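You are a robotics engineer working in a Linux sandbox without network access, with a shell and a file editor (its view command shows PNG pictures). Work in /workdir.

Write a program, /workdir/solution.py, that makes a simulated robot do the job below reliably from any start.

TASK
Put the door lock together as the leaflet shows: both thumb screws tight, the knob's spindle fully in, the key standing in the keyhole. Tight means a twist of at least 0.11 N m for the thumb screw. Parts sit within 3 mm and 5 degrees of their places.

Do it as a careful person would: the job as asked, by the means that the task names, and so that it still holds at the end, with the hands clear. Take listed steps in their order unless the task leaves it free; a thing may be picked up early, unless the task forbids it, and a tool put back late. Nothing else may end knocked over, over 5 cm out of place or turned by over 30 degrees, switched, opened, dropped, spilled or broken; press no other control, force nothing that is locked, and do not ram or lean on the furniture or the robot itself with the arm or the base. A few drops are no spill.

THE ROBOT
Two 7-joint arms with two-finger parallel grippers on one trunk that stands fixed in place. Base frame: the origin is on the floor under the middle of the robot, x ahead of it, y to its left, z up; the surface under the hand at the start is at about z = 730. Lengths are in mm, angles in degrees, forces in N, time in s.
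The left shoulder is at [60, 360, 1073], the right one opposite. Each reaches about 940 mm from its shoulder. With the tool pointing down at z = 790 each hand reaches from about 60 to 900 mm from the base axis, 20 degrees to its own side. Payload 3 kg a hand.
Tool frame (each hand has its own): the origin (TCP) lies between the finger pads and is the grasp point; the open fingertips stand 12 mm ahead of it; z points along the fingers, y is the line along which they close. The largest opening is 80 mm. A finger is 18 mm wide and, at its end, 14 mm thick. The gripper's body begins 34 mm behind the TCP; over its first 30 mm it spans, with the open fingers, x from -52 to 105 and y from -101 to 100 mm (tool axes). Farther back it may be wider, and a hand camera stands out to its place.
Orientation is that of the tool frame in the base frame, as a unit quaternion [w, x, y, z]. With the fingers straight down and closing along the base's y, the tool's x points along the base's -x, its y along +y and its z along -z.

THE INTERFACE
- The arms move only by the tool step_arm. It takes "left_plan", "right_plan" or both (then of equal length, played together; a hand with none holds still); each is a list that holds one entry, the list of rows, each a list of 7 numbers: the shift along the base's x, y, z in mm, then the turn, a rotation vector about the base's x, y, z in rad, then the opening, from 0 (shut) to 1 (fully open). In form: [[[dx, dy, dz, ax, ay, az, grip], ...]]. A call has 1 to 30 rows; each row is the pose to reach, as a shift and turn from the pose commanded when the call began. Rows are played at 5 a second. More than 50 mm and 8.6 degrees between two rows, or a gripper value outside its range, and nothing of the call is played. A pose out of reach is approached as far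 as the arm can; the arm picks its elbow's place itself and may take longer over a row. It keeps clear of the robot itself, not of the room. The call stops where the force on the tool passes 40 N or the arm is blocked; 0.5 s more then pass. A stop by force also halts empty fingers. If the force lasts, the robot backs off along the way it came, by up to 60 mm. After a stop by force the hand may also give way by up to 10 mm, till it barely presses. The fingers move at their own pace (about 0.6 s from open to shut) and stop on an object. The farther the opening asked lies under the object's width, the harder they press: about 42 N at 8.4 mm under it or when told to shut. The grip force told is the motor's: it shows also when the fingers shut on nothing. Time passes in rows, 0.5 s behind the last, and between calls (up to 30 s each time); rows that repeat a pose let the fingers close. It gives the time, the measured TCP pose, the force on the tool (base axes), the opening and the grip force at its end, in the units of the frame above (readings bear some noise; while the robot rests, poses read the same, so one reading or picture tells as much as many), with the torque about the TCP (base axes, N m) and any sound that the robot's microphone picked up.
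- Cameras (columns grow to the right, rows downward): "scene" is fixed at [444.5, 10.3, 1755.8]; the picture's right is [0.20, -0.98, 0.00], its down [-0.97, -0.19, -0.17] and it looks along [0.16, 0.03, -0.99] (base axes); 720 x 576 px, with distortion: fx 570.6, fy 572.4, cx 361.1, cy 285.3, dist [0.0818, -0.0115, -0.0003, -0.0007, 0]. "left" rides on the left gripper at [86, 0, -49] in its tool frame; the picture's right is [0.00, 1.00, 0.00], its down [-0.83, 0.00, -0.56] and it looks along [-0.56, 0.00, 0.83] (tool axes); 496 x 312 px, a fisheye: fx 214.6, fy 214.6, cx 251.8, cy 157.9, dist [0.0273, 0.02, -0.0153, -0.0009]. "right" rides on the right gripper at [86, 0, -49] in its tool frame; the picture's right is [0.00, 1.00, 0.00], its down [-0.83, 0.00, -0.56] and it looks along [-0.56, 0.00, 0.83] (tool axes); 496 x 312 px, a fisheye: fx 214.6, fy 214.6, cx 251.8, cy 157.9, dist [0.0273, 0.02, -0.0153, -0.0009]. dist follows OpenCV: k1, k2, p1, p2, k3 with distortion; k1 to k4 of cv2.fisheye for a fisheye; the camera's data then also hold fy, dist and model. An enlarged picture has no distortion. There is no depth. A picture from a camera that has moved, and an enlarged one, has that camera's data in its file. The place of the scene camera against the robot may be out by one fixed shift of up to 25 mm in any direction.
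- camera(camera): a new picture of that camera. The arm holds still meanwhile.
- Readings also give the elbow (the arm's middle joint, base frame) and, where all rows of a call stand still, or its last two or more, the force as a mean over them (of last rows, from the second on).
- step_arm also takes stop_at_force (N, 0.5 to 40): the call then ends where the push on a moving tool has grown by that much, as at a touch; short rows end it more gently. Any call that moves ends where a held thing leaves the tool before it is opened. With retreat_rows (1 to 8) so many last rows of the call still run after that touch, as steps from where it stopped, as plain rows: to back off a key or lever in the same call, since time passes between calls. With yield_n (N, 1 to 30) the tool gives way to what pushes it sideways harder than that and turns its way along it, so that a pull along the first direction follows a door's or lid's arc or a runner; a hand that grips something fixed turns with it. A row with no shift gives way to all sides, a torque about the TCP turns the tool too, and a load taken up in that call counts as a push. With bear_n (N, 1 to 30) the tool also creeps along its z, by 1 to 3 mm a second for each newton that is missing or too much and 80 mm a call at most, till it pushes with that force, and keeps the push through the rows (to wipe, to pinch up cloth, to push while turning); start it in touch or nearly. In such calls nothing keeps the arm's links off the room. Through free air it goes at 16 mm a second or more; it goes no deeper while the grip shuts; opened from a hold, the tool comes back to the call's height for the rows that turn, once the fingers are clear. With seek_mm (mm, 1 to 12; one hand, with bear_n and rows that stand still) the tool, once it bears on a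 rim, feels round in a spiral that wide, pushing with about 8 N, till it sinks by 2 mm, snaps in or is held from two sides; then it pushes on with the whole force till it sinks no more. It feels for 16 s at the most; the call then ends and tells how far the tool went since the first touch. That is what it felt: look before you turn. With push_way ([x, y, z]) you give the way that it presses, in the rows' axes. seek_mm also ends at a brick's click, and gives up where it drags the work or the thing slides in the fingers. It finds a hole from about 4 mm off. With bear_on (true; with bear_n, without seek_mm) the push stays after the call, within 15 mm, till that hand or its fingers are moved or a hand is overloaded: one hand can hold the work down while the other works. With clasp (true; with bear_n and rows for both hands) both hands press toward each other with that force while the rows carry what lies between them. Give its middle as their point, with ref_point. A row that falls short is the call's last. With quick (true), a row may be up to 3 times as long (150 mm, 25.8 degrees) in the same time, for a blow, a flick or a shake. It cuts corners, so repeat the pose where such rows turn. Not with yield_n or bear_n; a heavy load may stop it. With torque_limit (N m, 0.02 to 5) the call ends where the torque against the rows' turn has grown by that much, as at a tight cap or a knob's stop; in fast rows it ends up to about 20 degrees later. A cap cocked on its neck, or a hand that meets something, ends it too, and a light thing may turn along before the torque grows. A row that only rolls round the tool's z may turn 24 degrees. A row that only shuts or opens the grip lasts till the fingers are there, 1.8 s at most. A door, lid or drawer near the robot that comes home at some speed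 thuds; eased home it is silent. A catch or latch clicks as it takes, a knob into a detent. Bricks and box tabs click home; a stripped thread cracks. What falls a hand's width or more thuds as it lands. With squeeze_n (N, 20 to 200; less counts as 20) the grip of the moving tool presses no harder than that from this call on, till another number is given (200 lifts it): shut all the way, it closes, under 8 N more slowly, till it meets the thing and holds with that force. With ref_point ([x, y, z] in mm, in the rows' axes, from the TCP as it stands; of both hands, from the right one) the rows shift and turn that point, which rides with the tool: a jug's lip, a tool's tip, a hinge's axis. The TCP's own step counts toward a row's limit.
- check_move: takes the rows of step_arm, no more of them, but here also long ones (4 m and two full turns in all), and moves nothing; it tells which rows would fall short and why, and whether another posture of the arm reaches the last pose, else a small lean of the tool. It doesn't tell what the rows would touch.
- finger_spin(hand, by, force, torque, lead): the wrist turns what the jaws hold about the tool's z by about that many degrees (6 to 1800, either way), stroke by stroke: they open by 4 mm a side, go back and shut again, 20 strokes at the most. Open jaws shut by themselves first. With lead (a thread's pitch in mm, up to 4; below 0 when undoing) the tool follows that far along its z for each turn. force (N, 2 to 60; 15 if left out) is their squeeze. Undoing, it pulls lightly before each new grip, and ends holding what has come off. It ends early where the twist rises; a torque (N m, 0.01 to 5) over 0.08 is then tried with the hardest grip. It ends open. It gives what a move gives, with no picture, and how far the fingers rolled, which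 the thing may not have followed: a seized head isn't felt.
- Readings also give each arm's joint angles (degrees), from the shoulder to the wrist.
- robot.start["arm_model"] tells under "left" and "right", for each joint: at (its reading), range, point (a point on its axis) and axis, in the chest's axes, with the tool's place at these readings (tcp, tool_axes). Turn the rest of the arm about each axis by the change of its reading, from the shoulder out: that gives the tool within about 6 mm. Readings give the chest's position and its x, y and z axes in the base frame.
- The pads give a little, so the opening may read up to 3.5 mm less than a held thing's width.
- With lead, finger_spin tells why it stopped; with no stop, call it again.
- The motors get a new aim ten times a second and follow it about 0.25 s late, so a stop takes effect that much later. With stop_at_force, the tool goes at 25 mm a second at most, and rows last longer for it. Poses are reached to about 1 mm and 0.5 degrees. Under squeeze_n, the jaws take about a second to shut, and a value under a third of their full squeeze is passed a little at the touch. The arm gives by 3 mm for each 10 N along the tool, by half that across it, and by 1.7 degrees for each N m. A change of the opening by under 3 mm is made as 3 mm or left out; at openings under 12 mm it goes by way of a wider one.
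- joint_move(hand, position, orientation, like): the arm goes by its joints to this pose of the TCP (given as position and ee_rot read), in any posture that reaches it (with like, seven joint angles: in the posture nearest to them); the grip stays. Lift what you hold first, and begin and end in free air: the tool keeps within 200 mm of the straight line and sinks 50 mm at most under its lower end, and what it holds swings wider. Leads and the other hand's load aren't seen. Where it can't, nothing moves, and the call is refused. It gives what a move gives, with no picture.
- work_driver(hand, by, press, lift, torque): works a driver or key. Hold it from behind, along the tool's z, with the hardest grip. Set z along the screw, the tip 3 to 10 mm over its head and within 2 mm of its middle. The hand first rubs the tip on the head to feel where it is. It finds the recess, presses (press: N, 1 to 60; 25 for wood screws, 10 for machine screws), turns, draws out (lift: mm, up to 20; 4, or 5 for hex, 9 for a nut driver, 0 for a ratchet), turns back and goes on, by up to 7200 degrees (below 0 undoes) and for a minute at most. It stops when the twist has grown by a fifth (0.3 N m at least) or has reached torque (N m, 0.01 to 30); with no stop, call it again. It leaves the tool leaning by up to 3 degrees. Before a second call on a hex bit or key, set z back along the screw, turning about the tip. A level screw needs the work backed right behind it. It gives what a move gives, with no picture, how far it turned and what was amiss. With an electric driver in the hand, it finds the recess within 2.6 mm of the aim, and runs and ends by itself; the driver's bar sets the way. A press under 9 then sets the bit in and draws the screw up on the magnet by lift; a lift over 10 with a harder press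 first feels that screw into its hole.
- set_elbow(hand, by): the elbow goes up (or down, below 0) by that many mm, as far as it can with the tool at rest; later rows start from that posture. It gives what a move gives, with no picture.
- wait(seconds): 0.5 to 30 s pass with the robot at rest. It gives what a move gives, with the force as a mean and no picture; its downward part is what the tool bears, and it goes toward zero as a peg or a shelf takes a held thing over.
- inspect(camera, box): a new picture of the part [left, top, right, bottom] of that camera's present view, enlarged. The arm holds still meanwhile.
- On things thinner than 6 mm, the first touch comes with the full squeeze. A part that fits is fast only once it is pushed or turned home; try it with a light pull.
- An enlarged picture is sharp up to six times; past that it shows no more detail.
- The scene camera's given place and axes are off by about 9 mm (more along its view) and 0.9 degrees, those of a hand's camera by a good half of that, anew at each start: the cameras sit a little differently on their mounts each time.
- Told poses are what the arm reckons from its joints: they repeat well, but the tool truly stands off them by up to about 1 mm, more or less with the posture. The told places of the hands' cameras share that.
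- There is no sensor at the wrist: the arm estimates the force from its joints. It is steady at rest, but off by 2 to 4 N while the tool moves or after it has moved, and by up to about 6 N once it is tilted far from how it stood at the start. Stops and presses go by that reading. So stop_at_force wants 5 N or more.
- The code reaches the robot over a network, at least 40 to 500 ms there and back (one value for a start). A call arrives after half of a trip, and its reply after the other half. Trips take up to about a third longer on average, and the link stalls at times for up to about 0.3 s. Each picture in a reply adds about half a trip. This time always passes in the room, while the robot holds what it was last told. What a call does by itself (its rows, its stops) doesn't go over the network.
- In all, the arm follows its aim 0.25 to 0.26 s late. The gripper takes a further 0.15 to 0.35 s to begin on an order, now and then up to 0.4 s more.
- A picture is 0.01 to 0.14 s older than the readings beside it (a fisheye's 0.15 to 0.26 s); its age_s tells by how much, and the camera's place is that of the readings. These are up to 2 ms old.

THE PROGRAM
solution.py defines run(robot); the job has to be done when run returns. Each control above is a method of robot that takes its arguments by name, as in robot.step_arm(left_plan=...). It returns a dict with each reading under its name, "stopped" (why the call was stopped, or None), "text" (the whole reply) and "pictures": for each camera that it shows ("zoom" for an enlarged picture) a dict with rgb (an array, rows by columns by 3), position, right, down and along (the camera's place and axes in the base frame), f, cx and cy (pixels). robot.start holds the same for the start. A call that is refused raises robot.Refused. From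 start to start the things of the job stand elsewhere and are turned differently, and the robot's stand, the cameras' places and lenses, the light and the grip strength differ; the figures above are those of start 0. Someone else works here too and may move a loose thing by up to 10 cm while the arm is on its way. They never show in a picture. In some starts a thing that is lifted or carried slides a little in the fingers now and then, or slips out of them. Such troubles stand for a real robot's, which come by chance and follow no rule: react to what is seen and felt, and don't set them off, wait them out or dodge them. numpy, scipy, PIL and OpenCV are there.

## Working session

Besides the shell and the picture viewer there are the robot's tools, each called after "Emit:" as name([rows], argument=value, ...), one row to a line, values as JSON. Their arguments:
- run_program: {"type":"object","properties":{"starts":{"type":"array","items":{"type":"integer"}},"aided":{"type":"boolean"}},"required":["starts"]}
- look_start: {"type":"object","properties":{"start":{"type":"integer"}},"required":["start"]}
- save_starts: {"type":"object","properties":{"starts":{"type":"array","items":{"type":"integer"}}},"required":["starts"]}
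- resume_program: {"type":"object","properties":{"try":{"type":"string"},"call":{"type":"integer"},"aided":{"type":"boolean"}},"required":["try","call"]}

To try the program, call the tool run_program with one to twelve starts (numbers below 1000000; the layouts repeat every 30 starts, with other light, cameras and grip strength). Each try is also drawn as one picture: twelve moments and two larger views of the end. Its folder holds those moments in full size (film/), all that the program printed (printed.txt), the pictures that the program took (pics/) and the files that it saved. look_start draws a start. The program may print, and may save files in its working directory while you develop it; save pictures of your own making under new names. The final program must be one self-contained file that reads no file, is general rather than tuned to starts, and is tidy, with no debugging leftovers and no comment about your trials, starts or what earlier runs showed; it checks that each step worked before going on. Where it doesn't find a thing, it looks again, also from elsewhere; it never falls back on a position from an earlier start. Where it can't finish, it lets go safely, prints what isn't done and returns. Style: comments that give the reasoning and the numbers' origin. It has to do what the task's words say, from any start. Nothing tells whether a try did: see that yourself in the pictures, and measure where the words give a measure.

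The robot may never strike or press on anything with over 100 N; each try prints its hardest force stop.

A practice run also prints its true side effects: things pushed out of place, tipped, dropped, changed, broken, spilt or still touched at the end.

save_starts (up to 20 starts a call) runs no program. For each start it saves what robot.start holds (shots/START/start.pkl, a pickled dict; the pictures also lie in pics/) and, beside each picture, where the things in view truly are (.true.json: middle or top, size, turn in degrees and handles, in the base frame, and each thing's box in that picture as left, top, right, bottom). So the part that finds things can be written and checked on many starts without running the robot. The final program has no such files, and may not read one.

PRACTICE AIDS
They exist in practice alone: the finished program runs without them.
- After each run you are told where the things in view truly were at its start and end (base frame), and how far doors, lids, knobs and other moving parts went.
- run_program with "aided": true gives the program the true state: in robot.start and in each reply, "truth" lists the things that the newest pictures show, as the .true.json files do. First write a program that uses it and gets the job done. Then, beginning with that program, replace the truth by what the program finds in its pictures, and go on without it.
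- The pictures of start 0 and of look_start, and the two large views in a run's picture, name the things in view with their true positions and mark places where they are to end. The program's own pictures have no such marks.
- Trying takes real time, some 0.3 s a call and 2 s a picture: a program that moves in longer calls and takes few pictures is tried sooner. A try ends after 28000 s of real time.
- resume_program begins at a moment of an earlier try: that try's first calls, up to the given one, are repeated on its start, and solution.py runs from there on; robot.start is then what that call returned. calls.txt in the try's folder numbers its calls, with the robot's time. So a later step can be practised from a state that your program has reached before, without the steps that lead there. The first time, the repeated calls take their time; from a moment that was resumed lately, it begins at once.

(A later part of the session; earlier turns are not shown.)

```bash
cd /workdir && cat dev/p1_geom.py dev/p2_view.py
```

```text
"""Puts the door lock together as its leaflet shows.

Each hand camera is first calibrated on its own fingers and on the case. The parts are then found
by laying the edges of their shapes on the pictures, and the case is brought where both hands
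reach all of it. Every part goes the same way: it is looked at from near by, taken, measured in
the fingers, measured again with the case over its seat, lowered till it touches, let go, and
checked where it lies. A step that fails is tried again once the part and the lock have been
found anew; a part that has fallen over is first turned upright.

The sections build on each other: poses, solids, seeing, the parts' shapes, the arms, planning,
finding, handling, and the job itself.
"""

import copy
import itertools
import math

import cv2
import numpy as np
from numpy.lib.stride_tricks import sliding_window_view
from scipy.ndimage import distance_transform_edt
from scipy.optimize import least_squares
from scipy.spatial import ConvexHull
from scipy.spatial.distance import cdist
from scipy.spatial.transform import Rotation

# ----------------------------------------------------------------------------
# Rigid poses: 4 x 4 matrices, lengths in mm, angles in degrees.
# ----------------------------------------------------------------------------


def pose(x=0.0, y=0.0, z=0.0, yaw=0.0, pitch=0.0, roll=0.0):
    T = np.eye(4)
    T[:3, :3] = Rotation.from_euler("ZYX", [yaw, pitch, roll], degrees=True).as_matrix()
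    T[:3, 3] = x, y, z
    return T


def nudge(v):
    """The pose of a shift v[:3] and a rotation vector v[3:]."""
    T = np.eye(4)
    T[:3, :3] = cv2.Rodrigues(np.radians(np.asarray(v[3:], float)))[0]
    T[:3, 3] = v[:3]
    return T


def twist(T):
    """The inverse of nudge."""
    return np.r_[T[:3, 3], Rotation.from_matrix(T[:3, :3]).as_rotvec(degrees=True)]


def inv(T):
    out = np.eye(4)
    out[:3, :3] = T[:3, :3].T
    out[:3, 3] = -T[:3, :3].T @ T[:3, 3]
    return out


def apply(T, points):
    return np.asarray(points, float) @ T[:3, :3].T + T[:3, 3]


def norm(v):
    return float(np.linalg.norm(v))


def wrap(angle, period=360.0):
    return (angle + period / 2) % period - period / 2


def yaw_of(T):
    return math.degrees(math.atan2(T[1, 0] - T[0, 1], T[0, 0] + T[1, 1]))


def gap(A, B, points):
    """How far the points of a thing move at most between poses A and B."""
    return float(np.linalg.norm(apply(A, points) - apply(B, points), axis=1).max())


def tilt_of(T):
    return math.degrees(math.acos(min(1.0, max(-1.0, T[2, 2]))))


# ----------------------------------------------------------------------------
# Solids with flat faces. A solid is a list of faces, a face a list of loops.
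# ----------------------------------------------------------------------------


def circle(r, x=0.0, y=0.0, n=20):
    a = np.arange(n) * 2 * np.pi / n
    return np.c_[x + r * np.cos(a), y + r * np.sin(a)]


def rect(x0, x1, y0, y1):
    return np.array([[x0, y0], [x1, y0], [x1, y1], [x0, y1]], float)


def walls(rings):
    return [[np.array([a[i - 1], a[i], b[i], b[i - 1]])] for a, b in zip(rings, rings[1:]) for i in range(len(a))]


def loft(levels, holes=()):
    """The solid through (outline, z) levels from below; holes are given the same way."""
    faces, bottom, top = [], [], []
    for k, stack in enumerate([levels, *holes]):
        rings = [np.c_[np.asarray(line, float), np.full(len(line), z)] for line, z in stack]
        counterclockwise = cv2.contourArea(np.float32(rings[0][:, :2]), True) > 0
        if counterclockwise != (k == 0):
            rings = [ring[::-1] for ring in rings]
        faces += walls(rings)
        bottom.append(rings[0][::-1])
        top.append(rings[-1])
    return faces + [bottom, top]


def prism(outline, z0, z1, *holes):
    return loft([(outline, z0), (outline, z1)], [[(h, z0), (h, z1)] for h in holes])


def box(x0, x1, y0, y1, z0, z1):
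    return prism(rect(x0, x1, y0, y1), z0, z1)


def lathe(profile, x=0.0, y=0.0, bore=0.0, n=20):
    """The solid of revolution of (radius, z) points, with a bore of that radius."""
    hole = [[(circle(bore, x, y, n), profile[i][1]) for i in (0, -1)]] if bore else []
    return loft([(circle(r, x, y, n), z) for r, z in profile], hole)


def wire(path, r):
    """A round wire along a path that is nowhere upright."""
    path = np.array(path, float)
    rings = []
    for point, run in zip(path, np.gradient(path, axis=0)):
        side = np.cross(run, [0, 0, 1])
        rings.append(point + circle(r, n=12) @ [side / norm(side), np.cross(run, side) / norm(run) / norm(side)])
    return walls(rings) + [[rings[0][::-1]], [rings[-1]]]


def placed(T, solid):
    return [[apply(T, loop) for loop in face] for face in solid]


class Shape:
    """Solids joined into one thing, sorted by their look: brass, grey (iron, steel, paper) or wood."""

    def __init__(self, brass=(), grey=(), wood=()):
        self.faces, sides, owner, normals, edges, pairs = [], [], [], [], [], []
        for look, solid in [(k, solid) for k, group in enumerate((brass, grey, wood)) for solid in group]:
            unpaired = {}
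            for face in solid:
                number = len(normals)
                self.faces.append((face, look))
                area = np.cross(face[0], np.roll(face[0], -1, 0)).sum(0)
                normals.append(area / (norm(area) + 1e-12))
                for loop in face:
                    for a, b in zip(loop, np.roll(loop, -1, 0)):
                        sides.append((a, b))
                        owner.append(number)
                        other = unpaired.pop((b.tobytes(), a.tobytes()), None)
                        if other is None:
                            unpaired[a.tobytes(), b.tobytes()] = number
                        else:
                            edges.append((a, b))
                            pairs.append((other, number))
        self.sides, self.owner = np.array(sides), np.array(owner)
        self.normals, self.edges, self.pairs = np.array(normals), np.array(edges), np.array(pairs)
        first = np.unique(self.owner, return_index=True)[1]
        self.offsets = (self.sides[first, 0] * self.normals).sum(1)
        # Facets of round faces meet at 30 degrees or less and draw no line.
        self.sharp = (self.normals[self.pairs[:, 0]] * self.normals[self.pairs[:, 1]]).sum(1) < 0.82
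        self.points = np.unique(self.sides[:, 0].round(2), axis=0)
        self.middle = (self.points.min(0) + self.points.max(0)) / 2
        self.radius = float(np.linalg.norm(self.points - self.middle, axis=1).max())

    def skin(self, spacing):
        """Points along all edges."""
        count = np.int32(np.linalg.norm(self.edges[:, 1] - self.edges[:, 0], axis=1) / spacing) + 2
        points = np.vstack([np.linspace(a, b, n) for (a, b), n in zip(self.edges, count)])
        return points[np.unique(np.rint(2 * points / spacing), axis=0, return_index=True)[1]]

    def relief(self, T, cell, border=8):
        """This shape at T from above: the first cell's number, and each cell's height and look (-1: none)."""
        ends = apply(T, self.points)[:, :2]
        first = np.floor((ends.min(0) - border) / cell).astype(int)
        size = np.ceil((ends.max(0) + border) / cell).astype(int) - first + 1
        heights, looks = np.full(size[::-1], -1e3, np.float32), np.full(size[::-1], -1, np.int8)
        for (face, look), normal in zip(self.faces, self.normals @ T[:3, :3].T):
            if normal[2] > 0.02:
                loops = [apply(T, loop) for loop in face]
                cells = [loop[:, :2] / cell - first for loop in loops]
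                low, high = np.floor(cells[0].min(0)).astype(int), np.ceil(cells[0].max(0)).astype(int) + 1
                mask = np.zeros((high - low)[::-1], np.uint8)
                cv2.fillPoly(mask, [np.int32(np.rint((c - low) * 16)) for c in cells], 1, shift=4)
                x, y = ((np.arange(low[k], high[k]) + first[k]) * cell for k in (0, 1))
                z = (normal @ loops[0][0] - normal[0] * x - normal[1] * y[:, None]) / normal[2]
                z = np.clip(z, loops[0][:, 2].min(), loops[0][:, 2].max())
                window = np.s_[low[1]:high[1], low[0]:high[0]]
                above = (mask > 0) & (z > heights[window])
                heights[window][above], looks[window][above] = z[above], look
        return first, heights, looks

    def resting(self, up):
        """The pose in which this shape stands on z = 0 with that direction of its own pointing up."""
        T = nudge(np.r_[0, 0, 0, Rotation.align_vectors([[0, 0, 1]], [up])[0].as_rotvec(degrees=True)])
        return pose(z=-apply(T, self.points)[:, 2].min()) @ T

    def facing(self, eye):
        return self.normals @ eye > self.offsets

    def hides(self, eye, points):
        """Which of the points lie behind this shape, seen from eye (all in its own frame)."""
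        hidden = np.zeros(len(points), bool)
        keep = self.facing(eye)[self.owner]
        if not len(points) or not keep.any():
            return hidden
        faces, first = np.unique(self.owner[keep], return_index=True)
        rays = points - eye
        # Crossing counts in a picture plane that is square to the line of sight.
        along = (self.middle - eye) / norm(self.middle - eye)
        right = np.cross(along, [0.36, 0.48, 0.8])
        axes = np.array([right, np.cross(along, right), along]).T
        ends, seen = (self.sides[keep] - eye) @ axes, rays @ axes
        ends = np.float32(ends[..., :2] / np.maximum(ends[..., 2:], 1.0))
        near = np.flatnonzero(seen[:, 2] > 1.0)
        uv = np.float32(seen[near, :2] / seen[near, 2:])
        inside = ((uv > ends.min((0, 1))) & (uv < ends.max((0, 1)))).all(1)
        near, uv = near[inside], uv[inside]
        if not len(near):
            return hidden
        (u0, v0), (u1, v1), u, v = ends[:, 0].T, ends[:, 1].T, uv[:, :1], uv[:, 1:]
        crosses = ((v0 > v) != (v1 > v)) & (((u1 - u0) * (v - v0) > (u - u0) * (v1 - v0)) == (v1 > v0))
        covered = np.logical_xor.reduceat(crosses, first, axis=1)
        behind = points[near] @ self.normals[faces].T < self.offsets[faces] - 0.15
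        hidden[near] = (covered & behind).any(1)
        return hidden

    def outline(self, eye, step):
        """Edge numbers and places along them, every step mm on the lines that eye would see."""
        front = self.facing(eye)[self.pairs]
        drawn = np.flatnonzero((front[:, 0] != front[:, 1]) | (self.sharp & front.any(1)))
        run = self.edges[drawn, 1] - self.edges[drawn, 0]
        sight = self.edges[drawn].mean(1) - eye
        length = np.linalg.norm(np.cross(run, sight), axis=1) / np.linalg.norm(sight, axis=1)
        total = np.cumsum(length)
        marks = np.arange(step / 2, total[-1], step)
        k = np.searchsorted(total, marks)
        return drawn[k], np.clip(1 - (total[k] - marks) / length[k], 0.02, 0.98)

    def at(self, edge, t):
        """Points and directions for what outline gave."""
        run = self.edges[edge, 1] - self.edges[edge, 0]
        return self.edges[edge, 0] + run * t[:, None], run / np.linalg.norm(run, axis=1, keepdims=True)


def joined(parts):
    """(shape, pose) pairs as one Shape."""
    return Shape(*([placed(T, [face for face, its in shape.faces if its == look]) for shape, T in parts]
                   for look in range(3)))
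# ----------------------------------------------------------------------------
# Seeing. The parts are shiny and mirror the table, so their colour says
# little; they are found and measured by laying their edges on the pictures'.
# ----------------------------------------------------------------------------

# The hand camera in the tool frame, from the robot's data sheet.
MOUNT = np.eye(4)
MOUNT[:3, :3] = Rotation.from_matrix([[0, -0.8268, -0.5625], [1, 0, 0], [0, -0.5625, 0.8268]]).as_matrix()
MOUNT[:3, 3] = 86, 0, -48.7
SIDE = 496  # an enlarged picture is so many pixels wide and high
BINS = 8  # edge directions that are told apart when searching


def edge_maps(tone, level):
    """Per edge direction, how much each pixel looks like such an edge (0 to 1); level is a half-sure slope."""
    gx, gy = (cv2.Sobel(tone, cv2.CV_32F, *order, scale=1 / 8) for order in ((1, 0), (0, 1)))
    add = np.ones((1, 3), np.float32)
    xx, yy, xy = (cv2.transform(product, add) for product in (gx * gx, gy * gy, gx * gy))
    angles = np.arange(BINS) * 2 * np.pi / BINS
    scale = 1 / (xx + yy + level ** 2)
    c, s = (xx - yy) * scale, 2 * xy * scale
    return np.array([np.maximum(math.cos(a) * c + math.sin(a) * s, 0) for a in angles])


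def tolerant(maps, radius):
    """Edge maps that forgive a miss by radius pixels, but still like a hit best."""
    disc = cv2.getStructuringElement(cv2.MORPH_ELLIPSE, (2 * radius + 1,) * 2)
    return np.array([cv2.blur(cv2.dilate(m, disc), (radius | 1,) * 2) for m in maps])


def colour(tone):
    """Red over blue and red over green, which do not change with the brightness, and blue itself."""
    red, green, blue = np.moveaxis(np.log(np.maximum(np.exp(tone) - 17, 1)), -1, 0)
    # A bright camera cuts off the wood's red, and then its green. They are made up by wood's usual
    # ratios (as logarithms, 0.34 for green over blue and 0.6 of that for red over green); white stays white.
    full = math.log(255)
    green = np.where((green > full) & (blue < full - 0.06), np.maximum(green, blue + 0.34), green)
    red = np.where(red > full, np.maximum(red, green + 0.6 * np.minimum(green - blue, 0.4)), red)
    return np.dstack([red - blue, red - green, blue])


def direction_bin(normal):
    return np.rint(np.arctan2(normal[..., 1], normal[..., 0]) * BINS / np.pi).astype(int) % BINS


class View:
    """An enlarged (pinhole) picture of a hand camera."""

    def __init__(self, picture, arm):
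        self.rgb, self.f, self.arm = picture["rgb"], picture["f"], arm
        self.centre = np.array([picture["cx"], picture["cy"]], float)
        self.told = np.eye(4)
        axes = np.array([picture["right"], picture["down"], picture["along"]], float).T
        self.told[:3, :3] = Rotation.from_matrix(axes).as_matrix()
        self.told[:3, 3] = picture["position"]
        self.tool = self.told @ inv(MOUNT)
        self.blockers = []  # (shape, pose) of the fingers and of what they held
        # Logarithms make an edge on black iron count like one on bright brass.
        self.tone = cv2.GaussianBlur(np.log(np.float32(self.rgb) + 25), (0, 0), 0.7)
        self.maps = {}

    @property
    def camera(self):
        return self.told @ self.arm.mounting

    def pixels(self, points):
        """Where points of the camera's frame show."""
        return self.f * points[..., :2] / np.maximum(points[..., 2:], 1.0) + self.centre

    def shows(self, uv, margin=4):
        return ((uv > margin) & (uv < np.array(self.rgb.shape[1::-1]) - 1 - margin)).all(-1)

    def lines(self, T, points, directions):
        """Camera coordinates, pixels and picture normals of edge points of a thing at T."""
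< truncated lines 334-421 >
...()), 2, 24))
            offset, sure = view.nearest_edges(uv, normal, span)
            across = np.c_[normal, -(normal * seen[:, :2]).sum(1) / seen[:, 2]]
            across = across @ (inv(view.camera) @ frame)[:3, :3]
            J = np.c_[across, np.radians(np.cross(apply(inv(frame) @ T, points) - v[:3], across))]
            # However many samples a picture gives, the shapes are good to about 0.05 mm only.
            variance = (0.05 ** 2 + (0.1 * pixel.mean()) ** 2) * max(len(points), 100)
            weight = sure / (1 + (offset / max(0.7, 0.3 * span)) ** 2) ** 2 / variance
            information += J.T @ (J * weight[:, None])
            pull += J.T @ (weight * offset * pixel)
            support += (sure * np.exp(-(offset / np.maximum(0.4 / pixel, 1.0)) ** 2)).sum() / count
        v += np.linalg.solve(information + prior, pull - prior @ v)
    return Fit(frame @ nudge(v) @ local, support, information, count)


def likely_twists(shape, T, views, spread, frame, others, count):
    """The twists within two spreads that lay the edges best, by a random search that narrows down."""
    local = inv(frame) @ T
    tables = []
    for view in views:
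        points, directions = view.samples(shape, T, others, 6.0)
        if len(points) >= 8:
            pick = np.unique(np.linspace(0, len(points) - 1, max(60, 240 // len(views))).astype(int))
            seen, _, normal = view.lines(T, points[pick], directions[pick])
            tables.append((view, np.float32(apply(local, points[pick])), direction_bin(normal), seen[:, 2].mean()))
    if not tables:
        return [np.zeros(6)]
    rng = np.random.default_rng(1)
    twists = np.r_[np.zeros((1, 6)), rng.uniform(-2, 2, (1500, 6)) * spread]
    arm = np.r_[np.ones(3), np.full(3, np.radians(np.linalg.norm(apply(local, shape.points), axis=1).max()))]
    slack = max(0.3 * (spread * arm).max(), 0.6)
    for scatter in (0.35, 0.2, 0.1, 0):
        turns = Rotation.from_rotvec(twists[:, 3:], degrees=True).as_matrix()
        score = 0
        for view, points, bins, depth in tables:
            seen = inv(view.camera) @ frame
            moved = np.float32(seen[:3, :3] @ turns) @ points.T + np.float32(apply(seen, twists[:, :3]))[..., None]
            uv = moved[:, :2] * np.float32(view.f / 2) / np.maximum(moved[:, 2:], 1)
            uv = np.clip(uv + np.float32(view.centre / 2)[:, None], 0, SIDE // 2 - 1).astype(np.int32)
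            score = score + view.response(slack * view.f / depth)[bins, uv[:, 1], uv[:, 0]].sum(1, dtype=float)
        twists = twists[np.argsort(-score * (1 - 0.004 * np.square(twists / spread).sum(1)))[:40]]
        if scatter:
            twists = np.r_[twists, np.repeat(twists, 14, 0) + rng.normal(0, scatter, (560, 6)) * spread]
            slack = max(0.6 * slack, 0.5)
    chosen = []
    for v in twists:
        if all(np.abs((v - other) * arm).max() > 1.5 for other in chosen):
            chosen.append(v)
    return chosen[:count]


def measure(shape, T, views, spread, others=(), frame=None, tries=2):
    """The pose near T that the views support best. spread tells how far off T may be
    (mm along and degrees about the axes of frame: level, through the thing's middle, if left out)."""
    frame = pose(*apply(T, shape.middle)) if frame is None else frame
    spread = np.array(spread, float)
    starts = likely_twists(shape, T, views, spread, frame, others, tries)
    return max((refine(shape, T, views, spread, frame, v, others) for v in starts), key=lambda fit: fit.support)


def best_yaw(shape, fit, views, others, turns=(0,)):
    """Most edges of a round thing fit at any yaw, so a fit can miss that its arm or legs point elsewhere.
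    This tries the 36 degrees to either side of each of the turns."""
    spread = 0.4, 0.4, 0.4, 0.5, 0.8, 18
    fits = [measure(shape, fit.T @ pose(yaw=turn), views, spread, others, fit.T, 4) for turn in turns]
    best = max(fits, key=lambda entry: entry.support)
    return best if best.support > fit.support + 0.02 else fit


def spindle_votes(T, view):
    """The yaw of the camera about the knob at T; and for each half degree from there up to 90, how well the picture
    shows the end edges of the square spindle. Their slopes tell its yaw; the long edges are too rounded for that."""
    x, y, _ = apply(inv(T), view.camera[:3, 3])
    facing, yaws, scores = math.degrees(math.atan2(y, x)), np.arange(-90, 90, 0.5), []
    edge = np.linspace((3.9, -2.9, 0.2), (3.9, 2.9, 0.2), 30)
    for yaw in yaws:
        seen, uv, normal = view.lines(T @ pose(yaw=facing + yaw), edge, np.tile([0, 1, 0], (30, 1)))
        offsets = np.arange(-1.4, 1.4, 0.03)[:, None, None] * view.f / seen[0, 2]
        profile = cv2.remap(view.tone, np.float32(uv + offsets * normal), None, cv2.INTER_CUBIC)
        # Slopes count by their logarithm over the grain's 0.03, lest a bright rim behind the spindle outvote it.
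        scores.append(np.log1p(np.linalg.norm(profile[4:] - profile[:-4], axis=2) / 0.03).mean(1).max())
    # Two edges show, 90 degrees apart; each counts by the length at which it is seen.
    return facing, np.log(np.average(np.reshape(scores, (2, -1)), 0, np.cos(np.radians(yaws)).reshape(2, -1)) + 1e-6)


def any_poses(shape, views, near, floor, others, count):
    """Rough poses, all different, for a thing that lies anyhow over the floor, its middle within 24 mm of near."""
    cell = max(1.4, shape.radius / 20)
    places = np.mgrid[-24:24:cell, -24:24:cell, 1:56:1.3 * cell].reshape(3, -1).T + [*near[:2], floor]
    centre = places.mean(0)
    # So many random turns that the next one moves the thing's rim by about two cells.
    turns = Rotation.random(200 * math.ceil((shape.radius / cell) ** 3 / 40 + 20), random_state=1)
    matrices = np.float32(turns.as_matrix())
    # What shows of the shape from 300 sides: 48 points with their edges' directions, and the length of it all.
    sides, patterns, lengths = matrices[:300, 2], [], []
    for eye in shape.middle + 200 * sides:
        points, directions = shape.at(*shape.outline(eye, cell / 2))
        shown = np.c_[points - shape.middle, directions][~shape.hides(eye, points)]
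        patterns.append(shown[np.linspace(0, len(shown) - 1, 48).astype(int)].reshape(96, 3))
        lengths.append(len(shown))
    patterns, weights, tables = np.float32(patterns), np.sqrt(np.float32(lengths)), []
    for view in views:
        back = inv(view.camera)
        middle = apply(back, centre)
        scale = cell * view.f / middle[2]  # pixels to a cell
        shifts = np.rint((view.pixels(apply(back, places)) - view.pixels(middle)) / scale).astype(int)
        span, rim = np.abs(shifts).max(), int(1.5 * shape.radius / cell)
        maps = view.unexplained(others, view.pixels(middle), scale, span + rim)
        windows = sliding_window_view(maps, (2 * span + 1,) * 2, (1, 2))
        tables.append((view, back, middle, scale, rim, windows, shifts + span))
    best, where = [], []
    for chunk in matrices.reshape(-1, 200, 3, 3):
        score = 0
        for view, back, middle, scale, rim, windows, shifts in tables:
            side = (((view.camera[:3, 3] - centre) @ chunk) @ sides.T).argmax(1)
            seen = patterns[side] @ (back[:3, :3] @ chunk).transpose(0, 2, 1)
            uv = view.pixels(middle + seen[:, ::2])
            bins = direction_bin((view.pixels(middle + seen[:, ::2] + 0.1 * seen[:, 1::2]) - uv) @ [[0, 1], [-1, 0]])
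            u, v = np.clip(np.rint((uv - view.pixels(middle)) / scale) + rim, 0, 2 * rim).astype(int).transpose(2, 0, 1)
            # Bare wood scores about 20 of 100 a point, and a long outline that fits says more than a short one.
            hits = (windows[bins, v, u].sum(1, np.int16) - 20 * 48) * weights[side, None, None]
            score = score + hits.transpose(1, 2, 0).copy()[shifts[:, 1], shifts[:, 0]]
        best += list(score.max(0))
        where += list(places[score.argmax(0)])
    best, where, found = np.array(best), np.array(where), []
    for _ in range(count):
        k = best.argmax()
        alike = (matrices[:, :, 2] @ matrices[k, :, 2] > 0.96) & (np.linalg.norm(where - where[k], axis=1) < 8)
        best[alike] = -np.inf
        found.append(nudge(np.r_[where[k], turns[k].as_rotvec(degrees=True)]) @ pose(*-shape.middle))
    return found


class Chart:
    """Views from above, laid over each other at any height, to search an area for a shape."""

    CELL = 2  # mm

    def __init__(self, views, table, area):
        self.views, self.table, self.levels = views, table, {}
        self.origin = np.array([area[0], area[2]], float)
        self.size = np.array([area[1] - area[0], area[3] - area[2]], int) // self.CELL
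        self.allowed = np.ones(self.size[::-1], bool)

    def rectified(self, view, height):
        """(first cell, tone at 1 mm a pixel, mask) of the level plane at that height."""
        camera = view.camera
        corners = (rect(0, SIDE - 1, 0, SIDE - 1) - view.centre) / view.f
        rays = np.c_[corners, np.ones(4)] @ camera[:3, :3].T
        ground = camera[:2, 3] + rays[:, :2] * (camera[2, 3] - self.table - height) / np.maximum(-rays[:, 2:], 0.1)
        first, last = (np.clip((ends - self.origin) // self.CELL, 0, self.size).astype(int)
                       for ends in (ground.min(0), ground.max(0)))
        if (last - first).min() < 4:
            return None
        seen = inv(camera) @ pose(*(self.origin + first * self.CELL), self.table + height)
        H = np.array([[view.f, 0, view.centre[0]], [0, view.f, view.centre[1]], [0, 0, 1]]) @ seen[:3, [0, 1, 3]]
        size, flags = tuple((last - first) * self.CELL), cv2.INTER_LINEAR | cv2.WARP_INVERSE_MAP
        mask = np.pad(np.ones((SIDE - 8,) * 2, np.float32), 4)
        for shape, where in view.blockers:
            outline = view.pixels(apply(inv(camera) @ where, shape.points))
            cv2.fillConvexPoly(mask, cv2.convexHull(np.int32(np.clip(outline, -5000, 5000))), 0)
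        mask = cv2.warpPerspective(cv2.erode(mask, np.ones((5, 5))), H, size, flags=flags)
        return first, cv2.warpPerspective(view.tone, H, size, flags=flags, borderMode=cv2.BORDER_REPLICATE), mask

    def level(self, height, slack=1):
        """Maps of that height, averaged over the views so that only what lies there agrees:
        edges by direction, then how much each cell looks like brass, grey, wood and paper."""
        if (height, slack) not in self.levels:
            total = np.zeros((BINS + 4, *self.size[::-1]), np.float32)
            seen = np.zeros(self.size[::-1], np.float32)
            for view in self.views:
                found = self.rectified(view, height)
                if found:
                    (i, j), tone, mask = found
                    # With more or less sheen, wood changes a third as much in red over green as in red over blue.
                    # Brass is yellower than that, the floor redder. Paper is grey, and no darker in blue than wood.
                    warm, red, blue = np.moveaxis(colour(tone) - view.arm.wood, -1, 0)
                    grey, yellow = np.clip(-warm / 0.2 - 0.7, 0, 1), warm / 3 - red
                    brass = np.clip(yellow / 0.05 - 0.7, 0, 1) * (1 - grey)
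                    looks = np.array([brass, grey, (1 - brass - grey) * (yellow > -0.06), grey * (blue > -0.2)])
                    maps = np.r_[tolerant(edge_maps(tone, 0.1), slack), looks][:, ::self.CELL, ::self.CELL]
                    mask = mask[::self.CELL, ::self.CELL]
                    total[:, j:j + mask.shape[0], i:i + mask.shape[1]] += maps * mask
                    seen[j:j + mask.shape[0], i:i + mask.shape[1]] += mask
            total /= np.maximum(seen, 0.5)
            # A place with edges of every direction speaks less for any one of them.
            total[:BINS] = np.maximum(total[:BINS] - 0.3 * np.roll(total[:BINS], BINS // 2, 0), 0)
            self.levels[height, slack] = np.int8(127 * total)
        return self.levels[height, slack]

    @staticmethod
    def template(shape, lying):
        """Points, and for each its edge's direction or its look, of shape as seen from above:
        on its edges, on its faces, and just outside it (where its look should end)."""
        def some(rows, count):
            rows = rows[rows[:, 2] < rows[:, 2].min() + 90]
            return rows[np.linspace(0, len(rows) - 1, count).astype(int)]

        eye = apply(inv(lying), [0.3, 0.2, 3000])
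        points, directions = shape.at(*shape.outline(eye, 1.0))
        edges = np.c_[apply(lying, points), directions @ lying[:3, :3].T][~shape.hides(eye, points)]
        first, heights, looks = shape.relief(lying, 1.0)
        distance, nearest = distance_transform_edt(looks < 0, return_indices=True)
        y, x = np.indices(looks.shape)
        cells = np.stack([x + first[0], y + first[1], heights[tuple(nearest)], looks[tuple(nearest)]], -1)
        order = np.random.default_rng(1).permutation
        faces = np.vstack([order(cells[looks == k])[:200] for k in np.unique(looks[looks >= 0])])
        return some(edges, 72), some(faces, 36), some(order(cells[(distance > 3.5) & (distance < 7)]), 36)

    def candidates(self, shape, rest, count, slack=1, turns=(0, 360)):
        """(score, pose) of the places where shape, lying as rest says, matches best."""
        lying = pose(*-apply(rest, shape.middle)[:2]) @ rest
        edges, faces, around = self.template(shape, lying)
        wooden = 2 in faces[:, 3]  # wood on wood: there is no change of look around it
        points = np.r_[edges[:, :3], faces[:, :3], around[:0 if wooden else None, :3]]
        levels = [self.level(2 + 4 * int(z // 4), slack) for z in np.maximum(points[:, 2], 0)]
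        looks = BINS + np.r_[faces[:, 3], around[:, 3]].astype(int)
        w, h = self.size
        best, yaws = np.zeros((h, w), np.int16), np.zeros((h, w), np.float32)
        step = math.degrees((1.5 + slack) / np.linalg.norm(points[:, :2], axis=1).max())
        for yaw in np.arange(*turns, min(step, 10)):
            cells = np.rint(apply(pose(yaw=yaw), points)[:, :2] / self.CELL).astype(int).tolist()
            kinds = np.r_[direction_bin(apply(pose(yaw=yaw + 90), edges[:, 3:])), looks]
            total = np.zeros((h, w), np.int16)
            for n, (maps, k, (i, j)) in enumerate(zip(levels, kinds, cells)):
                shifted = maps[k, max(0, j):h + j, max(0, i):w + i]
                total[max(0, -j):h - j, max(0, -i):w - i] += shifted if n < len(edges) + len(faces) else -shifted
            yaws[total > best] = yaw
            np.maximum(best, total, out=best)
        best *= self.allowed
        found = []
        for _ in range(count):
            j, i = np.unravel_index(best.argmax(), best.shape)
            x, y = self.origin + self.CELL * np.array([i, j])
            found.append((best[j, i] / 127 / (len(edges) + len(faces)), pose(x, y, self.table, yaws[j, i]) @ lying))
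            cv2.circle(best, (int(i), int(j)), 4 + int(shape.radius / 12), 0, -1)
        return found
```

```bash
cd /workdir && cat dev/p3_models.py dev/p4_arm.py
```

```text
# ----------------------------------------------------------------------------
# The lock's parts, as measured in close pictures (to about 0.1 mm). Each has
# its origin on its underside and its axes along the case's when it is in place.
# ----------------------------------------------------------------------------

FLOOR, RIM = 2.7, 20.5  # top of the case's floor and of its walls
PIVOT, SPRING_PIN, HUB, KEYHOLE = (-18, -13), (12, 12), (-36.05, 15.05), (8, -33)
BOSSES = (60.1, 10.55), (-60.1, -37.05)
GUIDE_PINS = (-8, 16.6), (-15, 34.5), (-15, 47.7), (-33.5, 31.6), (-58.7, 41.1)


def stadium(r, x, y0, y1):
    a = np.linspace(0, np.pi, 9)
    return np.r_[np.c_[x + r * np.cos(a), y1 + r * np.sin(a)], np.c_[x - r * np.cos(a), y0 - r * np.sin(a)]]


def keyhole(x, y):
    a = np.linspace(-2.55, 2.55, 13)
    return np.r_[np.c_[x - 3.8 * np.sin(a), y + 3.8 * np.cos(a)], [(x - 2.1, y - 13.2), (x + 2.1, y - 13.2)]]


CASE = Shape(grey=[
    prism([(76, -55), (76, -27.7), (73.2, -27.7), (73.2, -52.2), (-73.2, -52.2), (-73.2, 52.2), (73.2, 52.2),
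           (73.2, 45.8), (76, 45.8), (76, 55), (-76, 55), (-76, -55)], 0, RIM),
    box(73.2, 76, 1.7, 22.4, 0, RIM), box(-74, 76, -53, 53, 0, FLOOR),
    *(lathe([(5.5, FLOOR), (5.5, 20.35)], *at, bore=2.5) for at in BOSSES),
    *(lathe([(2.6, FLOOR), (2.6, 21.25), (1.6, 24.25)], *at, n=14) for at in (PIVOT, SPRING_PIN)),
    *(lathe([(2, FLOOR), (2, 10.8), (1, 13.8)], *at, n=14) for at in GUIDE_PINS),
    lathe([(11.8, FLOOR), (11.8, 6.15)], *HUB, bore=9.55, n=24),
    lathe([(5.35, FLOOR), (5.35, 5.75)], *KEYHOLE, bore=3.7)])

DEAD_BOLT = Shape(
    brass=[box(22.2, 60, -13.7, 13.7, 0, 14.8), box(38, 44.1, -18, -13.7, 0, 11.9)],
    grey=[prism(rect(-58, 22.2, -10, 10), 0, 2.85, rect(-49.4, -32, -3.3, 3.3)),
          lathe([(2.4, 2.85), (2.4, 11.55), (1.4, 14.55)], n=14)])

LEVER = Shape(brass=[prism(
    [(-6.9, 5.9), (30.3, 10.9), (60, 10.9), (60, -10.9), (36, -10.9), (24, -4.9), (12.2, -7.4), (-6.9, -4.9)],
    0, 2.85, circle(3.2, n=16),
    [(42.5, -3.35), (50.5, -3.35), (50.5, -6.6), (55.25, -6.6),
     (55.25, 6.6), (50.5, 6.6), (50.5, 3.35), (42.5, 3.35)])])

LATCH_BOLT = Shape(
    brass=[placed(pose(roll=90), prism([(0, 0), (36.2, 0), (36.2, 2.3), (25.1, 14.4), (0, 14.4)], -11, 11)),
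           box(14.9, 19.8, -14.9, -11, 0, 11.5)],
    grey=[prism([(-108, 10.9), (-108, -6.7), (-101.3, -6.7), (-101.3, 3.3), (0, 3.3), (0, 10.9)], 0, 8.6)])

FOLLOWER = Shape(brass=[
    prism(circle(8.9, n=24), 0, 16.7, rect(-4.67, 4.67, -4.67, 4.67)),
    placed(pose(yaw=23.2), prism(np.r_[stadium(2.5, 0, 0, 18.3)[:9], [(-2.5, 7.9), (2.5, 7.9)]], 4.25, 10))])

SPRING = Shape(grey=[
    wire([(5.2 * math.cos(a), 5.2 * math.sin(a), 0.8 + 0.4 * a) for a in np.linspace(0, 10 * math.pi, 66)], 1),
    wire([(-1.75, -5, 1), (-23.75, 1.2, 1)], 1), wire([(4.75, 3, 1), (37.2, 15.8, 1)], 1)])

COVER = Shape(
    brass=[prism(rect(-73, 73, -51.9, 51.9), 3, 3.05, rect(-72.25, 72.25, -51.15, 51.15)),
           lathe([(16.1, 3), (16.1, 3.7), (13, 5.27), (12.6, 5.3), (12.6, 11.4), (11.6, 13.8)], *HUB, bore=6.4, n=24),
           prism(stadium(7.5, 8, -43, -32.1), 3, 3.25, keyhole(*KEYHOLE))],
    grey=[prism(rect(-75.8, 75.8, -54.8, 54.8), 0, 3, *(circle(3.25, *at, 14) for at in (PIVOT, SPRING_PIN)),
                *(circle(3, *at, 14) for at in BOSSES))])

SCREW = Shape(brass=[lathe([(1.5, 0), (2.25, 1), (2.25, 9)], n=14),
                     lathe([(5.6, 9), (8.05, 11), (8.05, 18.55), (7.07, 20)])])

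SQUARE = np.array([(4, -3.2), (4, 3.2), (3.2, 4), (-3.2, 4), (-4, 3.2), (-4, -3.2), (-3.2, -4), (3.2, -4)])
# The dome's very rim mirrors what lies behind it, so it shows (and is drawn here) 0.2 mm smaller than it is.
KNOB = Shape(
    brass=[lathe([(11, 27.9), (11, 30.9), (8.9, 32.9), (8.9, 41.9), (18.3, 46.4), (22.5, 53.4), (22.8, 58.5),
                  (20.8, 64.7), (14.9, 70.2), (7, 72.8), (2, 73.4)], n=24)],
    grey=[loft([(0.8 * SQUARE, 0), (SQUARE, 0.8), (SQUARE, 27.9)])])

KEY = Shape(grey=[
    lathe([(2.3, 0), (2.97, 0.7), (2.97, 40.9), (4.7, 42.9), (2.97, 44.95), (2.97, 50)], n=14),
    box(-1.36, 1.36, -11.95, -2.5, 5, 14.75),
    placed(pose(z=61.8, pitch=90), prism(circle(13.25), -2, 2, circle(8.2)))])

# What else stands on the table.
LEVER_HOLDER = Shape(wood=[box(-85, 85, -45, 45, 0, 8), *(box(x - 4, x + 4, -33, 30, 8, 20) for x in (-55, 0, 55))])
COVER_HOLDER = Shape(wood=[box(-60, 60, -40, 40, 0, 6), *(box(x - 4, x + 4, -35, 35, 6, 18) for x in (-45, 45))])
SCREW_HOLDER = Shape(wood=[prism(rect(-100, 100, -30, 30), 0, 36, circle(6.5, 75), keyhole(15, 0))])
# Kept free about the case: the palm swings 105 mm around each screw that it turns.
WORKPLACE = Shape(grey=[lathe([(112, 0), (112, 9)], *at) for at in (*BOSSES, (0, 0))])
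SOMETHING = Shape(grey=[lathe([(45, 0), (45, 25)])])  # felt, but not seen
LEAFLET = Shape(grey=[placed(pose(roll=90), prism([(0, 0), (193, 0), (96, 265)], -210, 210))])


# ----------------------------------------------------------------------------
# The arms.
# ----------------------------------------------------------------------------

DOWN = pose(pitch=180)  # fingers down, the camera on the robot's side
OPEN, TIP = 80.0, 12.0  # the widest opening; how far the fingertips stand ahead of the TCP
# The finger at +y as its own camera sees it, from the pad's face: pad, tip and shank.
FINGER = [loft([(rect(-8.85, 8.85, 0, 9.5), -5.05), (rect(-7.9, 7.9, 0, 9.75), 10.95)]),
          loft([(rect(-8.85, 8.85, 9.5, 14.45), -5.05), (rect(-7.9, 7.9, 9.75, 14.65), 10.95)]),
          loft([(rect(-10.8, 10.8, 17.2, 25.1), -22.1), (rect(-8.35, 8.35, 7.05, 15.85), -5.05)])]
# What a finger hides, with a millimetre to spare.
FINGER_SHADE = Shape(grey=[loft([(rect(-12, 12, 10, 27), -40), (rect(-12, 12, 10, 27), -22),
                                 (rect(-10, 10, 4, 17), -6.2)]), box(-9.7, 9.7, -0.3, 15.5, -6.2, 11.8)])
PALM_SOLID = box(-15, 15, -100, 100, -45, -34.1)
PALM = Shape(grey=[PALM_SOLID])


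def cloud(spacing, *levels):
    """Points throughout the solid through these (x0, x1, y0, y1, z) levels."""
    points = []
    for a, b in zip(levels, levels[1:]):
        for x0, x1, y0, y1, z in np.linspace(a, b, int(abs(a[4] - b[4]) / spacing / 2) + 2):
            x, y = np.meshgrid(*(np.linspace(lo, hi, int((hi - lo) / spacing) + 2) for lo, hi in ((x0, x1), (y0, y1))))
            points.append(np.c_[x.ravel(), y.ravel(), np.full(x.size, z)])
    return np.vstack(points)


# For keeping clear of things: a finger, and the palm, plug, camera and wrist behind it.
FINGER_POINTS = cloud(2.4, (-9, 9, 0, 14.6, TIP), (-9, 9, 0, 15.9, -5), (-11, 11, 12, 26, -22))
HAND_POINTS = np.vstack([cloud(9, (-16, 16, -104, 104, -34), (-32, 32, -104, 104, -70), (-32, 32, -104, 104, -100)),
                         cloud(9, (-54, -30, -22, 22, -42), (-54, -30, -22, 22, -88)),
                         cloud(9, (73, 116, -18, 18, -47), (30, 116, -18, 18, -88)),
                         cloud(18, (-50, 50, -50, 50, -100), (-70, 70, -70, 70, -170), (-70, 70, -70, 70, -260))])
# The underside of the wrist's joint, about its middle.
WRIST_POINTS = cloud(16, (-32, 32, -32, 32, -54), (-64, 64, -64, 64, -25))


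class Trouble(Exception):
    """A step did not go as planned."""


class Stuck(Exception):
    """The job cannot go on."""


def hand_at(point, heading, lean=0.0):
    """Fingers down at that point, turned to heading; a lean about the closing line lifts the camera's side."""
    return pose(*point, heading, 180 + lean)


def raised(T, by):
    return pose(z=by) @ T


def finger_poses(width):
    return pose(y=width / 2), pose(yaw=180) @ pose(y=width / 2)


def finger_points(width):
    return np.vstack([apply(T, FINGER_POINTS) for T in finger_poses(width)])


def lean_and_heading(T):
    """A tool's orientation as a turn about the vertical followed by the shortest tilt (a rotation vector)."""
    axis = np.cross([0, 0, -1], T[:3, 2])
    tilt = axis / (norm(axis) + 1e-12) * (180 - tilt_of(T))
    return tilt, yaw_of(nudge(np.r_[0, 0, 0, -tilt]) @ T @ DOWN)


class Arm:
    """One arm with its hand and camera, and what it holds."""

    def __init__(self, robot, name):
        self.robot, self.name, self.side = robot, name, 1 if name == "left" else -1
        self.lens = robot.start["pictures"][name]
        model = robot.start["arm_model"][name]
        self.shoulder = np.add(robot.start["chest position"], model["point"][0])
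        self.roll_middle = -self.side * abs(np.mean(model["range"][6]))
        self.mounting = np.eye(4)  # the camera's true place against the told one
        self.wood = None  # the table's colour in this camera
        self.bias = np.zeros(3)  # from the told TCP to the one that the pictures tell, which is steadier
        self.opening = OPEN  # as asked; width is what the fingers read
        self.load, self.hold = None, None  # the thing in the fingers, and its pose in the tool frame
        self.gripped, self.votes = 0.0, 0  # the width at which they took it; what pictures say of a spindle's yaw
        self.read(robot.start)
        self.first_posture = self.angles

    def read(self, reply):
        w, x, y, z = reply[self.name + "_ee_rot"]
        self.T = pose(*(reply[self.name + "_position"] + self.bias))
        self.T[:3, :3] = Rotation.from_quat([x, y, z, w]).as_matrix()
        self.width = reply[self.name + "_grip_width"]
        self.angles = [float(angle) for angle in reply[self.name + "_joint angles"]]
        self.reply = reply
        if self.load:
            self.load.T = self.T @ self.hold

    def call(self, control, **arguments):
        try:
            self.read(getattr(self.robot, control)(**arguments))
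        except self.robot.Refused as refusal:
            raise Trouble(f"the robot refused a move ({refusal})") from None

    def grab(self, thing, hold):
        self.load, self.hold, self.gripped, self.votes = thing, hold, self.width, 0

    def holds(self):
        """Empty fingers go on to shut."""
        return self.load is not None and self.width > max(0.15, self.gripped - 6)

    def winding(self):
        """With the upper arm upright, the first and third joints share one axis. Over many moves
        they can turn against each other till one meets its stop, and the hand then falls short."""
        return abs(self.angles[0] - self.angles[2])

    def unwind(self):
        x, y, z, w = Rotation.from_matrix(self.T[:3, :3]).as_quat().tolist()
        self.call("joint_move", hand=self.name, position=self.T[:3, 3].tolist(), orientation=[w, x, y, z],
                  like=self.first_posture[:6] + self.angles[6:])

    def roll(self, T):
        """How far from the middle of its range the last joint stands for that pose."""
        azimuth = math.degrees(math.atan2(*(T[:3, 3] - self.shoulder)[1::-1]))
        return wrap(lean_and_heading(T)[1] - azimuth - self.roll_middle), azimuth

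    def spare(self, T):
        """By how many mm or degrees the pose is within reach. By the arm's model, the wrist lies
        207 mm behind the TCP and 88 mm beside the tool's axis, at most 719 mm from the shoulder."""
        offset = T[:3, 3] - 207 * T[:3, 2] - self.shoulder
        along = offset @ T[:3, 2]
        return min(719 - math.hypot(norm(offset - along * T[:3, 2]) - 88, along), 156 - abs(self.roll(T)[0]))

    def wrist(self, T):
        """Points of the wrist. It lies on the robot's side of the tool's axis, and so hangs low in an outward lean."""
        behind = T[:3, 3] - 207 * T[:3, 2]
        inward = (self.shoulder - behind) * [1, 1, 0]
        inward -= (inward @ T[:3, 2]) * T[:3, 2]
        return WRIST_POINTS + behind + 88 * inward / (norm(inward) + 1e-9)

    def within_reach(self, T):
        """T, drawn toward the shoulder by up to 60 mm if it lies too far out."""
        inward = (self.shoulder - T[:3, 3])[:2]
        options = (pose(*by * inward / norm(inward)) @ T for by in range(0, 61, 2))
        return next((option for option in options if self.spare(option) > 0), T)

    def outline(self):
        """Points of the hand and of its load, in the tool frame."""
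        points = [HAND_POINTS, finger_points(self.width)[::3], finger_points(max(self.width, self.opening))[::3]]
        return np.vstack(points + ([apply(self.hold, self.load.kind.skin)] if self.load else []))

    def between(self, A, B, step=45.0):
        """Poses from A (left out) to B, at most step mm apart, turning the way that the last joint can."""
        (tilt_a, heading), (tilt_b, _) = lean_and_heading(A), lean_and_heading(B)
        turn = sum(self.roll(B)) - sum(self.roll(A))
        # A row may turn 8.6 degrees for its 50 mm; the first and last rows are halves, to ease in and out.
        length = max(norm(B[:3, 3] - A[:3, 3]), 5.6 * (abs(turn) + norm(tilt_b - tilt_a)))
        count = max(1, math.ceil(length / step))
        shares = np.r_[np.arange(0.5, count) / count, 1] if count > 1 else [1]
        return [nudge(np.r_[A[:3, 3] + s * (B[:3, 3] - A[:3, 3]), tilt_a + s * (tilt_b - tilt_a)])
                @ hand_at((0, 0, 0), heading + s * turn) for s in shares]

    def play(self, poses, **options):
        """Runs through the poses; tells why it stopped early, if it did."""
        origin, poses = self.T, list(poses)
        while poses:
            rows = []
            while poses and len(rows) < 30 and not (rows and norm(rows[-1][3:6]) > 2.8):
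                last = poses.pop(0)
                turn = Rotation.from_matrix(last[:3, :3] @ origin[:3, :3].T).as_rotvec()
                rows.append([float(v) for v in (*(last[:3, 3] - origin[:3, 3]), *turn, self.opening / OPEN)])
            self.call("step_arm", **{self.name + "_plan": [rows]}, **options)
            if self.reply["stopped"]:
                return self.reply["stopped"]
            origin = last
        return None

    def line(self, *goals, step=45.0):
        """Poses straight from goal to goal, with a row of rest at each, so that no corner is cut."""
        poses, start = [], self.T
        for goal in goals:
            if gap(start, goal, FINGER_POINTS[::50]) > 0.3:
                poses += self.between(start, goal, step) + [goal]
                start = goal
        return poses

    def go(self, *goals, step=45.0, **options):
        return self.play(self.line(*goals, step=step), **options)

    def follow(self, poses):
        """As play, where nothing should be in the way."""
        stopped = self.play(poses)
        # Rows count from the commanded pose, and after a touch that lies some millimetres beyond the true one.
        if poses and not stopped and 2.5 < gap(self.T, poses[-1], FINGER_POINTS) < 9:
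            stopped = self.go(poses[-1])
        if stopped or (poses and gap(self.T, poses[-1], FINGER_POINTS) > 4):
            raise Trouble(f"the {self.name} hand did not get where it was sent ({stopped})")

    def lower(self, goal, step):
        """Down to goal, stopping at a touch (7 N is just over the reading's error). Tells how far it stayed above."""
        self.go(goal, step=step, stop_at_force=7)
        return self.T[2, 3] - goal[2, 3]

    def reach(self, *goals, step=45.0):
        self.follow(self.line(*goals, step=step))

    def open_to(self, width):
        self.opening = min(width, OPEN)
        self.play([self.T] * 2)

    def window(self, middle, half):
        """An enlarged picture, given by its middle and half its width on the plane 1 ahead of the camera."""
        along = np.linspace(-0.8, 0.8, 5)
        sides = np.array([np.c_[np.full(5, end), along][:, ::order] for end in (-1, 1) for order in (1, -1)])
        rays = middle + half * sides
        radius = np.linalg.norm(rays, axis=2, keepdims=True) + 1e-9
        angle, lens = np.arctan(radius), self.lens
        bent = angle * (1 + sum(k * angle ** (2 * n + 2) for n, k in enumerate(lens["dist"])))
        uv = rays / radius * bent * [lens["f"], lens["fy"]] + [lens["cx"], lens["cy"]]
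        uv = np.clip(uv, 0, lens["rgb"].shape[1::-1])
        # The fisheye bends the square's sides; the box to ask for is the one that lies inside them.
        box = [uv[0, :, 0].max(), uv[1, :, 1].max(), uv[2, :, 0].min(), uv[3, :, 1].min()]
        view = View(self.robot.inspect(camera=self.name, box=[int(round(v)) for v in box])["pictures"]["zoom"], self)
        self.bias += 0.3 * (view.tool[:3, 3] - self.T[:3, 3])
        self.T = view.tool
        view.blockers = [(PALM, self.T), *((FINGER_SHADE, self.T @ T) for T in finger_poses(self.width))]
        if self.load:
            self.load.T = self.T @ self.hold
        return view

    def look(self, points, widest=0.46):
        """Enlarged pictures of these points of the room: as many as it takes to keep them fine.
        Under a half width of 0.19 a picture gets no sharper."""
        local = apply(inv(self.T @ MOUNT @ self.mounting), points)
        rays = np.clip(local[:, :2] / np.maximum(local[:, 2:], 10), (-1.5, -0.85), (1.5, 0.85))
        low, size = rays.min(0) - 0.03, np.ptp(rays, axis=0) + 0.06
        counts = np.ceil(size / (2 * widest))
        tiles, shares = np.unique((rays - low) // (size / counts), axis=0, return_counts=True)
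        middles = low + (tiles[shares > 0.04 * len(rays)] + 0.5) * size / counts
        half = max(*size / counts / 2, 0.19)
        return [self.window(middle, half) for middle in np.clip(middles, (-1.2, -0.7), (1.2, 0.7))]

    def own_view(self, view):
        """The view with the tool frame for its room."""
        own = copy.copy(view)
        own.told, own.blockers = MOUNT, [(shape, inv(view.tool) @ T) for shape, T in view.blockers]
        return own
```

```bash
cd /workdir && sed -n 70,165p dev/p2_view.py
```

```text
    def shows(self, uv, margin=4):
        return ((uv > margin) & (uv < np.array(self.rgb.shape[1::-1]) - 1 - margin)).all(-1)

    def lines(self, T, points, directions):
        """Camera coordinates, pixels and picture normals of edge points of a thing at T."""
        seen = inv(self.camera) @ T
        local = apply(seen, points)
        uv = self.pixels(local)
        run = self.pixels(local + 0.1 * directions @ seen[:3, :3].T) - uv
        run /= np.linalg.norm(run, axis=1, keepdims=True) + 1e-9
        return local, uv, np.c_[-run[:, 1], run[:, 0]]

    def samples(self, shape, T, others=(), spacing=4.0):
        """Points and directions, some pixels apart, on those edges of shape at T that show here."""
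        camera = self.camera
        middle = apply(inv(camera) @ T, shape.middle)
        step = spacing * max(middle[2], 40.0) / self.f
        points, directions = shape.at(*shape.outline((inv(T) @ camera)[:3, 3], step))
        world = apply(T, points)
        local = apply(inv(camera), world)
        keep = np.flatnonzero(self.shows(self.pixels(local)) & (local[:, 2] > 10))
        for other, where in [(shape, T), *others, *self.blockers]:
            if other is not shape or where is T:
                back = inv(where)
                keep = keep[~other.hides(apply(back, camera[:3, 3]), apply(back, world[keep]))]
        return points[keep], directions[keep]

    def nearest_edges(self, uv, normal, reach):
        """The picture's edge next to each sample: its offset in pixels, and how sure it is."""
        offsets = np.arange(-reach - 2, reach + 3, dtype=np.float32)
        run = np.c_[normal[:, 1], -normal[:, 0]]
        profile = 0
        for side in (-1.5, 0, 1.5):
            grid = np.float32((uv + side * run)[:, None] + offsets[None, :, None] * normal[:, None])
            profile = profile + cv2.remap(self.tone, grid, None, cv2.INTER_LINEAR,
                                          borderMode=cv2.BORDER_REPLICATE) / 3
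        slope = np.linalg.norm(profile[:, 2:] - profile[:, :-2], axis=2) / 2
        left, mid, right = slope[:, :-2], slope[:, 1:-1], slope[:, 2:]
        offsets = offsets[2:-2] + 0.5 * (left - right) / np.minimum(left - 2 * mid + right, -1e-6)
        # Grain and wood figure stay under about 0.03 per pixel; real edges saturate the weight.
        sure = np.where((mid >= left) & (mid > right), mid ** 2 / (mid ** 2 + 0.04 ** 2), 0)
        best = np.argmax(sure * np.sqrt(mid) / (1 + (offsets / (0.5 * reach)) ** 2), axis=1)
        rows = np.arange(len(uv))
        return np.clip(offsets[rows, best], -reach, reach), sure[rows, best]

    def response(self, radius):
        """Tolerant edge maps at half size; radius is in pixels of the full picture."""
        radius = min((1, 2, 3, 5, 8), key=lambda step: abs(step - radius / 2))
        if not self.maps:
            full = np.uint8(255 * edge_maps(self.tone, 0.06))
            self.maps[0] = full.reshape(BINS, SIDE // 2, 2, SIDE // 2, 2).max((2, 4))
        if radius not in self.maps:
            self.maps[radius] = tolerant(self.maps[0], radius)
        return self.maps[radius]

    def unexplained(self, others, middle, scale, half):
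        """Tolerant maps of the edges that the others do not account for: half cells of scale pixels around middle."""
        maps = np.uint8(100 * edge_maps(self.tone, 0.06))
        for shape, T in [*others, *self.blockers]:
            _, uv, normal = self.lines(T, *self.samples(shape, T, others, 2.0))
            for (u, v), k in zip(np.rint(uv).astype(int), direction_bin(normal)):
                maps[np.arange(k - 2, k + 3) % BINS, v - 3:v + 4, u - 3:u + 4] = 0
        warp = np.c_[scale * np.eye(2), middle - scale * half]
        maps = np.array([cv2.warpAffine(m, warp, (2 * half + 1,) * 2, flags=cv2.INTER_LINEAR | cv2.WARP_INVERSE_MAP)
                         for m in tolerant(maps, round(scale))])
        return np.uint8(np.maximum(maps - 0.3 * np.roll(maps, BINS // 2, 0), 0))


class Fit:
    """A measured pose. support is the share of the expected edges that the pictures show."""

    def __init__(self, T, support, information, count):
        self.T, self.support, self.information, self.count = T, float(support), information, count
        # For comparing unlike poses: a quarter of any outline finds some edge by chance.
        self.evidence = (self.support - 0.25) * math.sqrt(count)


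def refine(shape, T, views, spread, frame, start=np.zeros(6), others=(), reaches=(1.6, 1.0, 0.6, 0.45)):
    """Least squares on the edges. The pose is T moved by a twist in frame, whose standard
    deviations beforehand are spread; each round looks for edges within its reach (mm)."""
    local, v = inv(frame) @ T, np.array(start, float)
    prior = np.diag(1 / np.square(spread))
    samples = [view.samples(shape, frame @ nudge(v) @ local, others) for view in views]
    used = [(view, s) for view, s in zip(views, samples) if len(s[0]) >= 12]
    count = sum(len(s[0]) for _, s in used)
    information, support = np.zeros((6, 6)), 0.0
    for reach in reaches:
        T = frame @ nudge(v) @ local
        information, pull, support = np.zeros((6, 6)), np.zeros(6), 0.0
        for view, (points, directions) in used:
            seen, uv, normal = view.lines(T, points, directions)
            pixel = seen[:, 2] / view.f  # mm per pixel
            span = int(np.clip(round(reach / pixel.mean()), 2, 24))
            offset, sure = view.nearest_edges(uv, normal, span)
            across = np.c_[normal, -(normal * seen[:, :2]).sum(1) / seen[:, 2]]
            across = across @ (inv(view.camera) @ frame)[:3, :3]
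```

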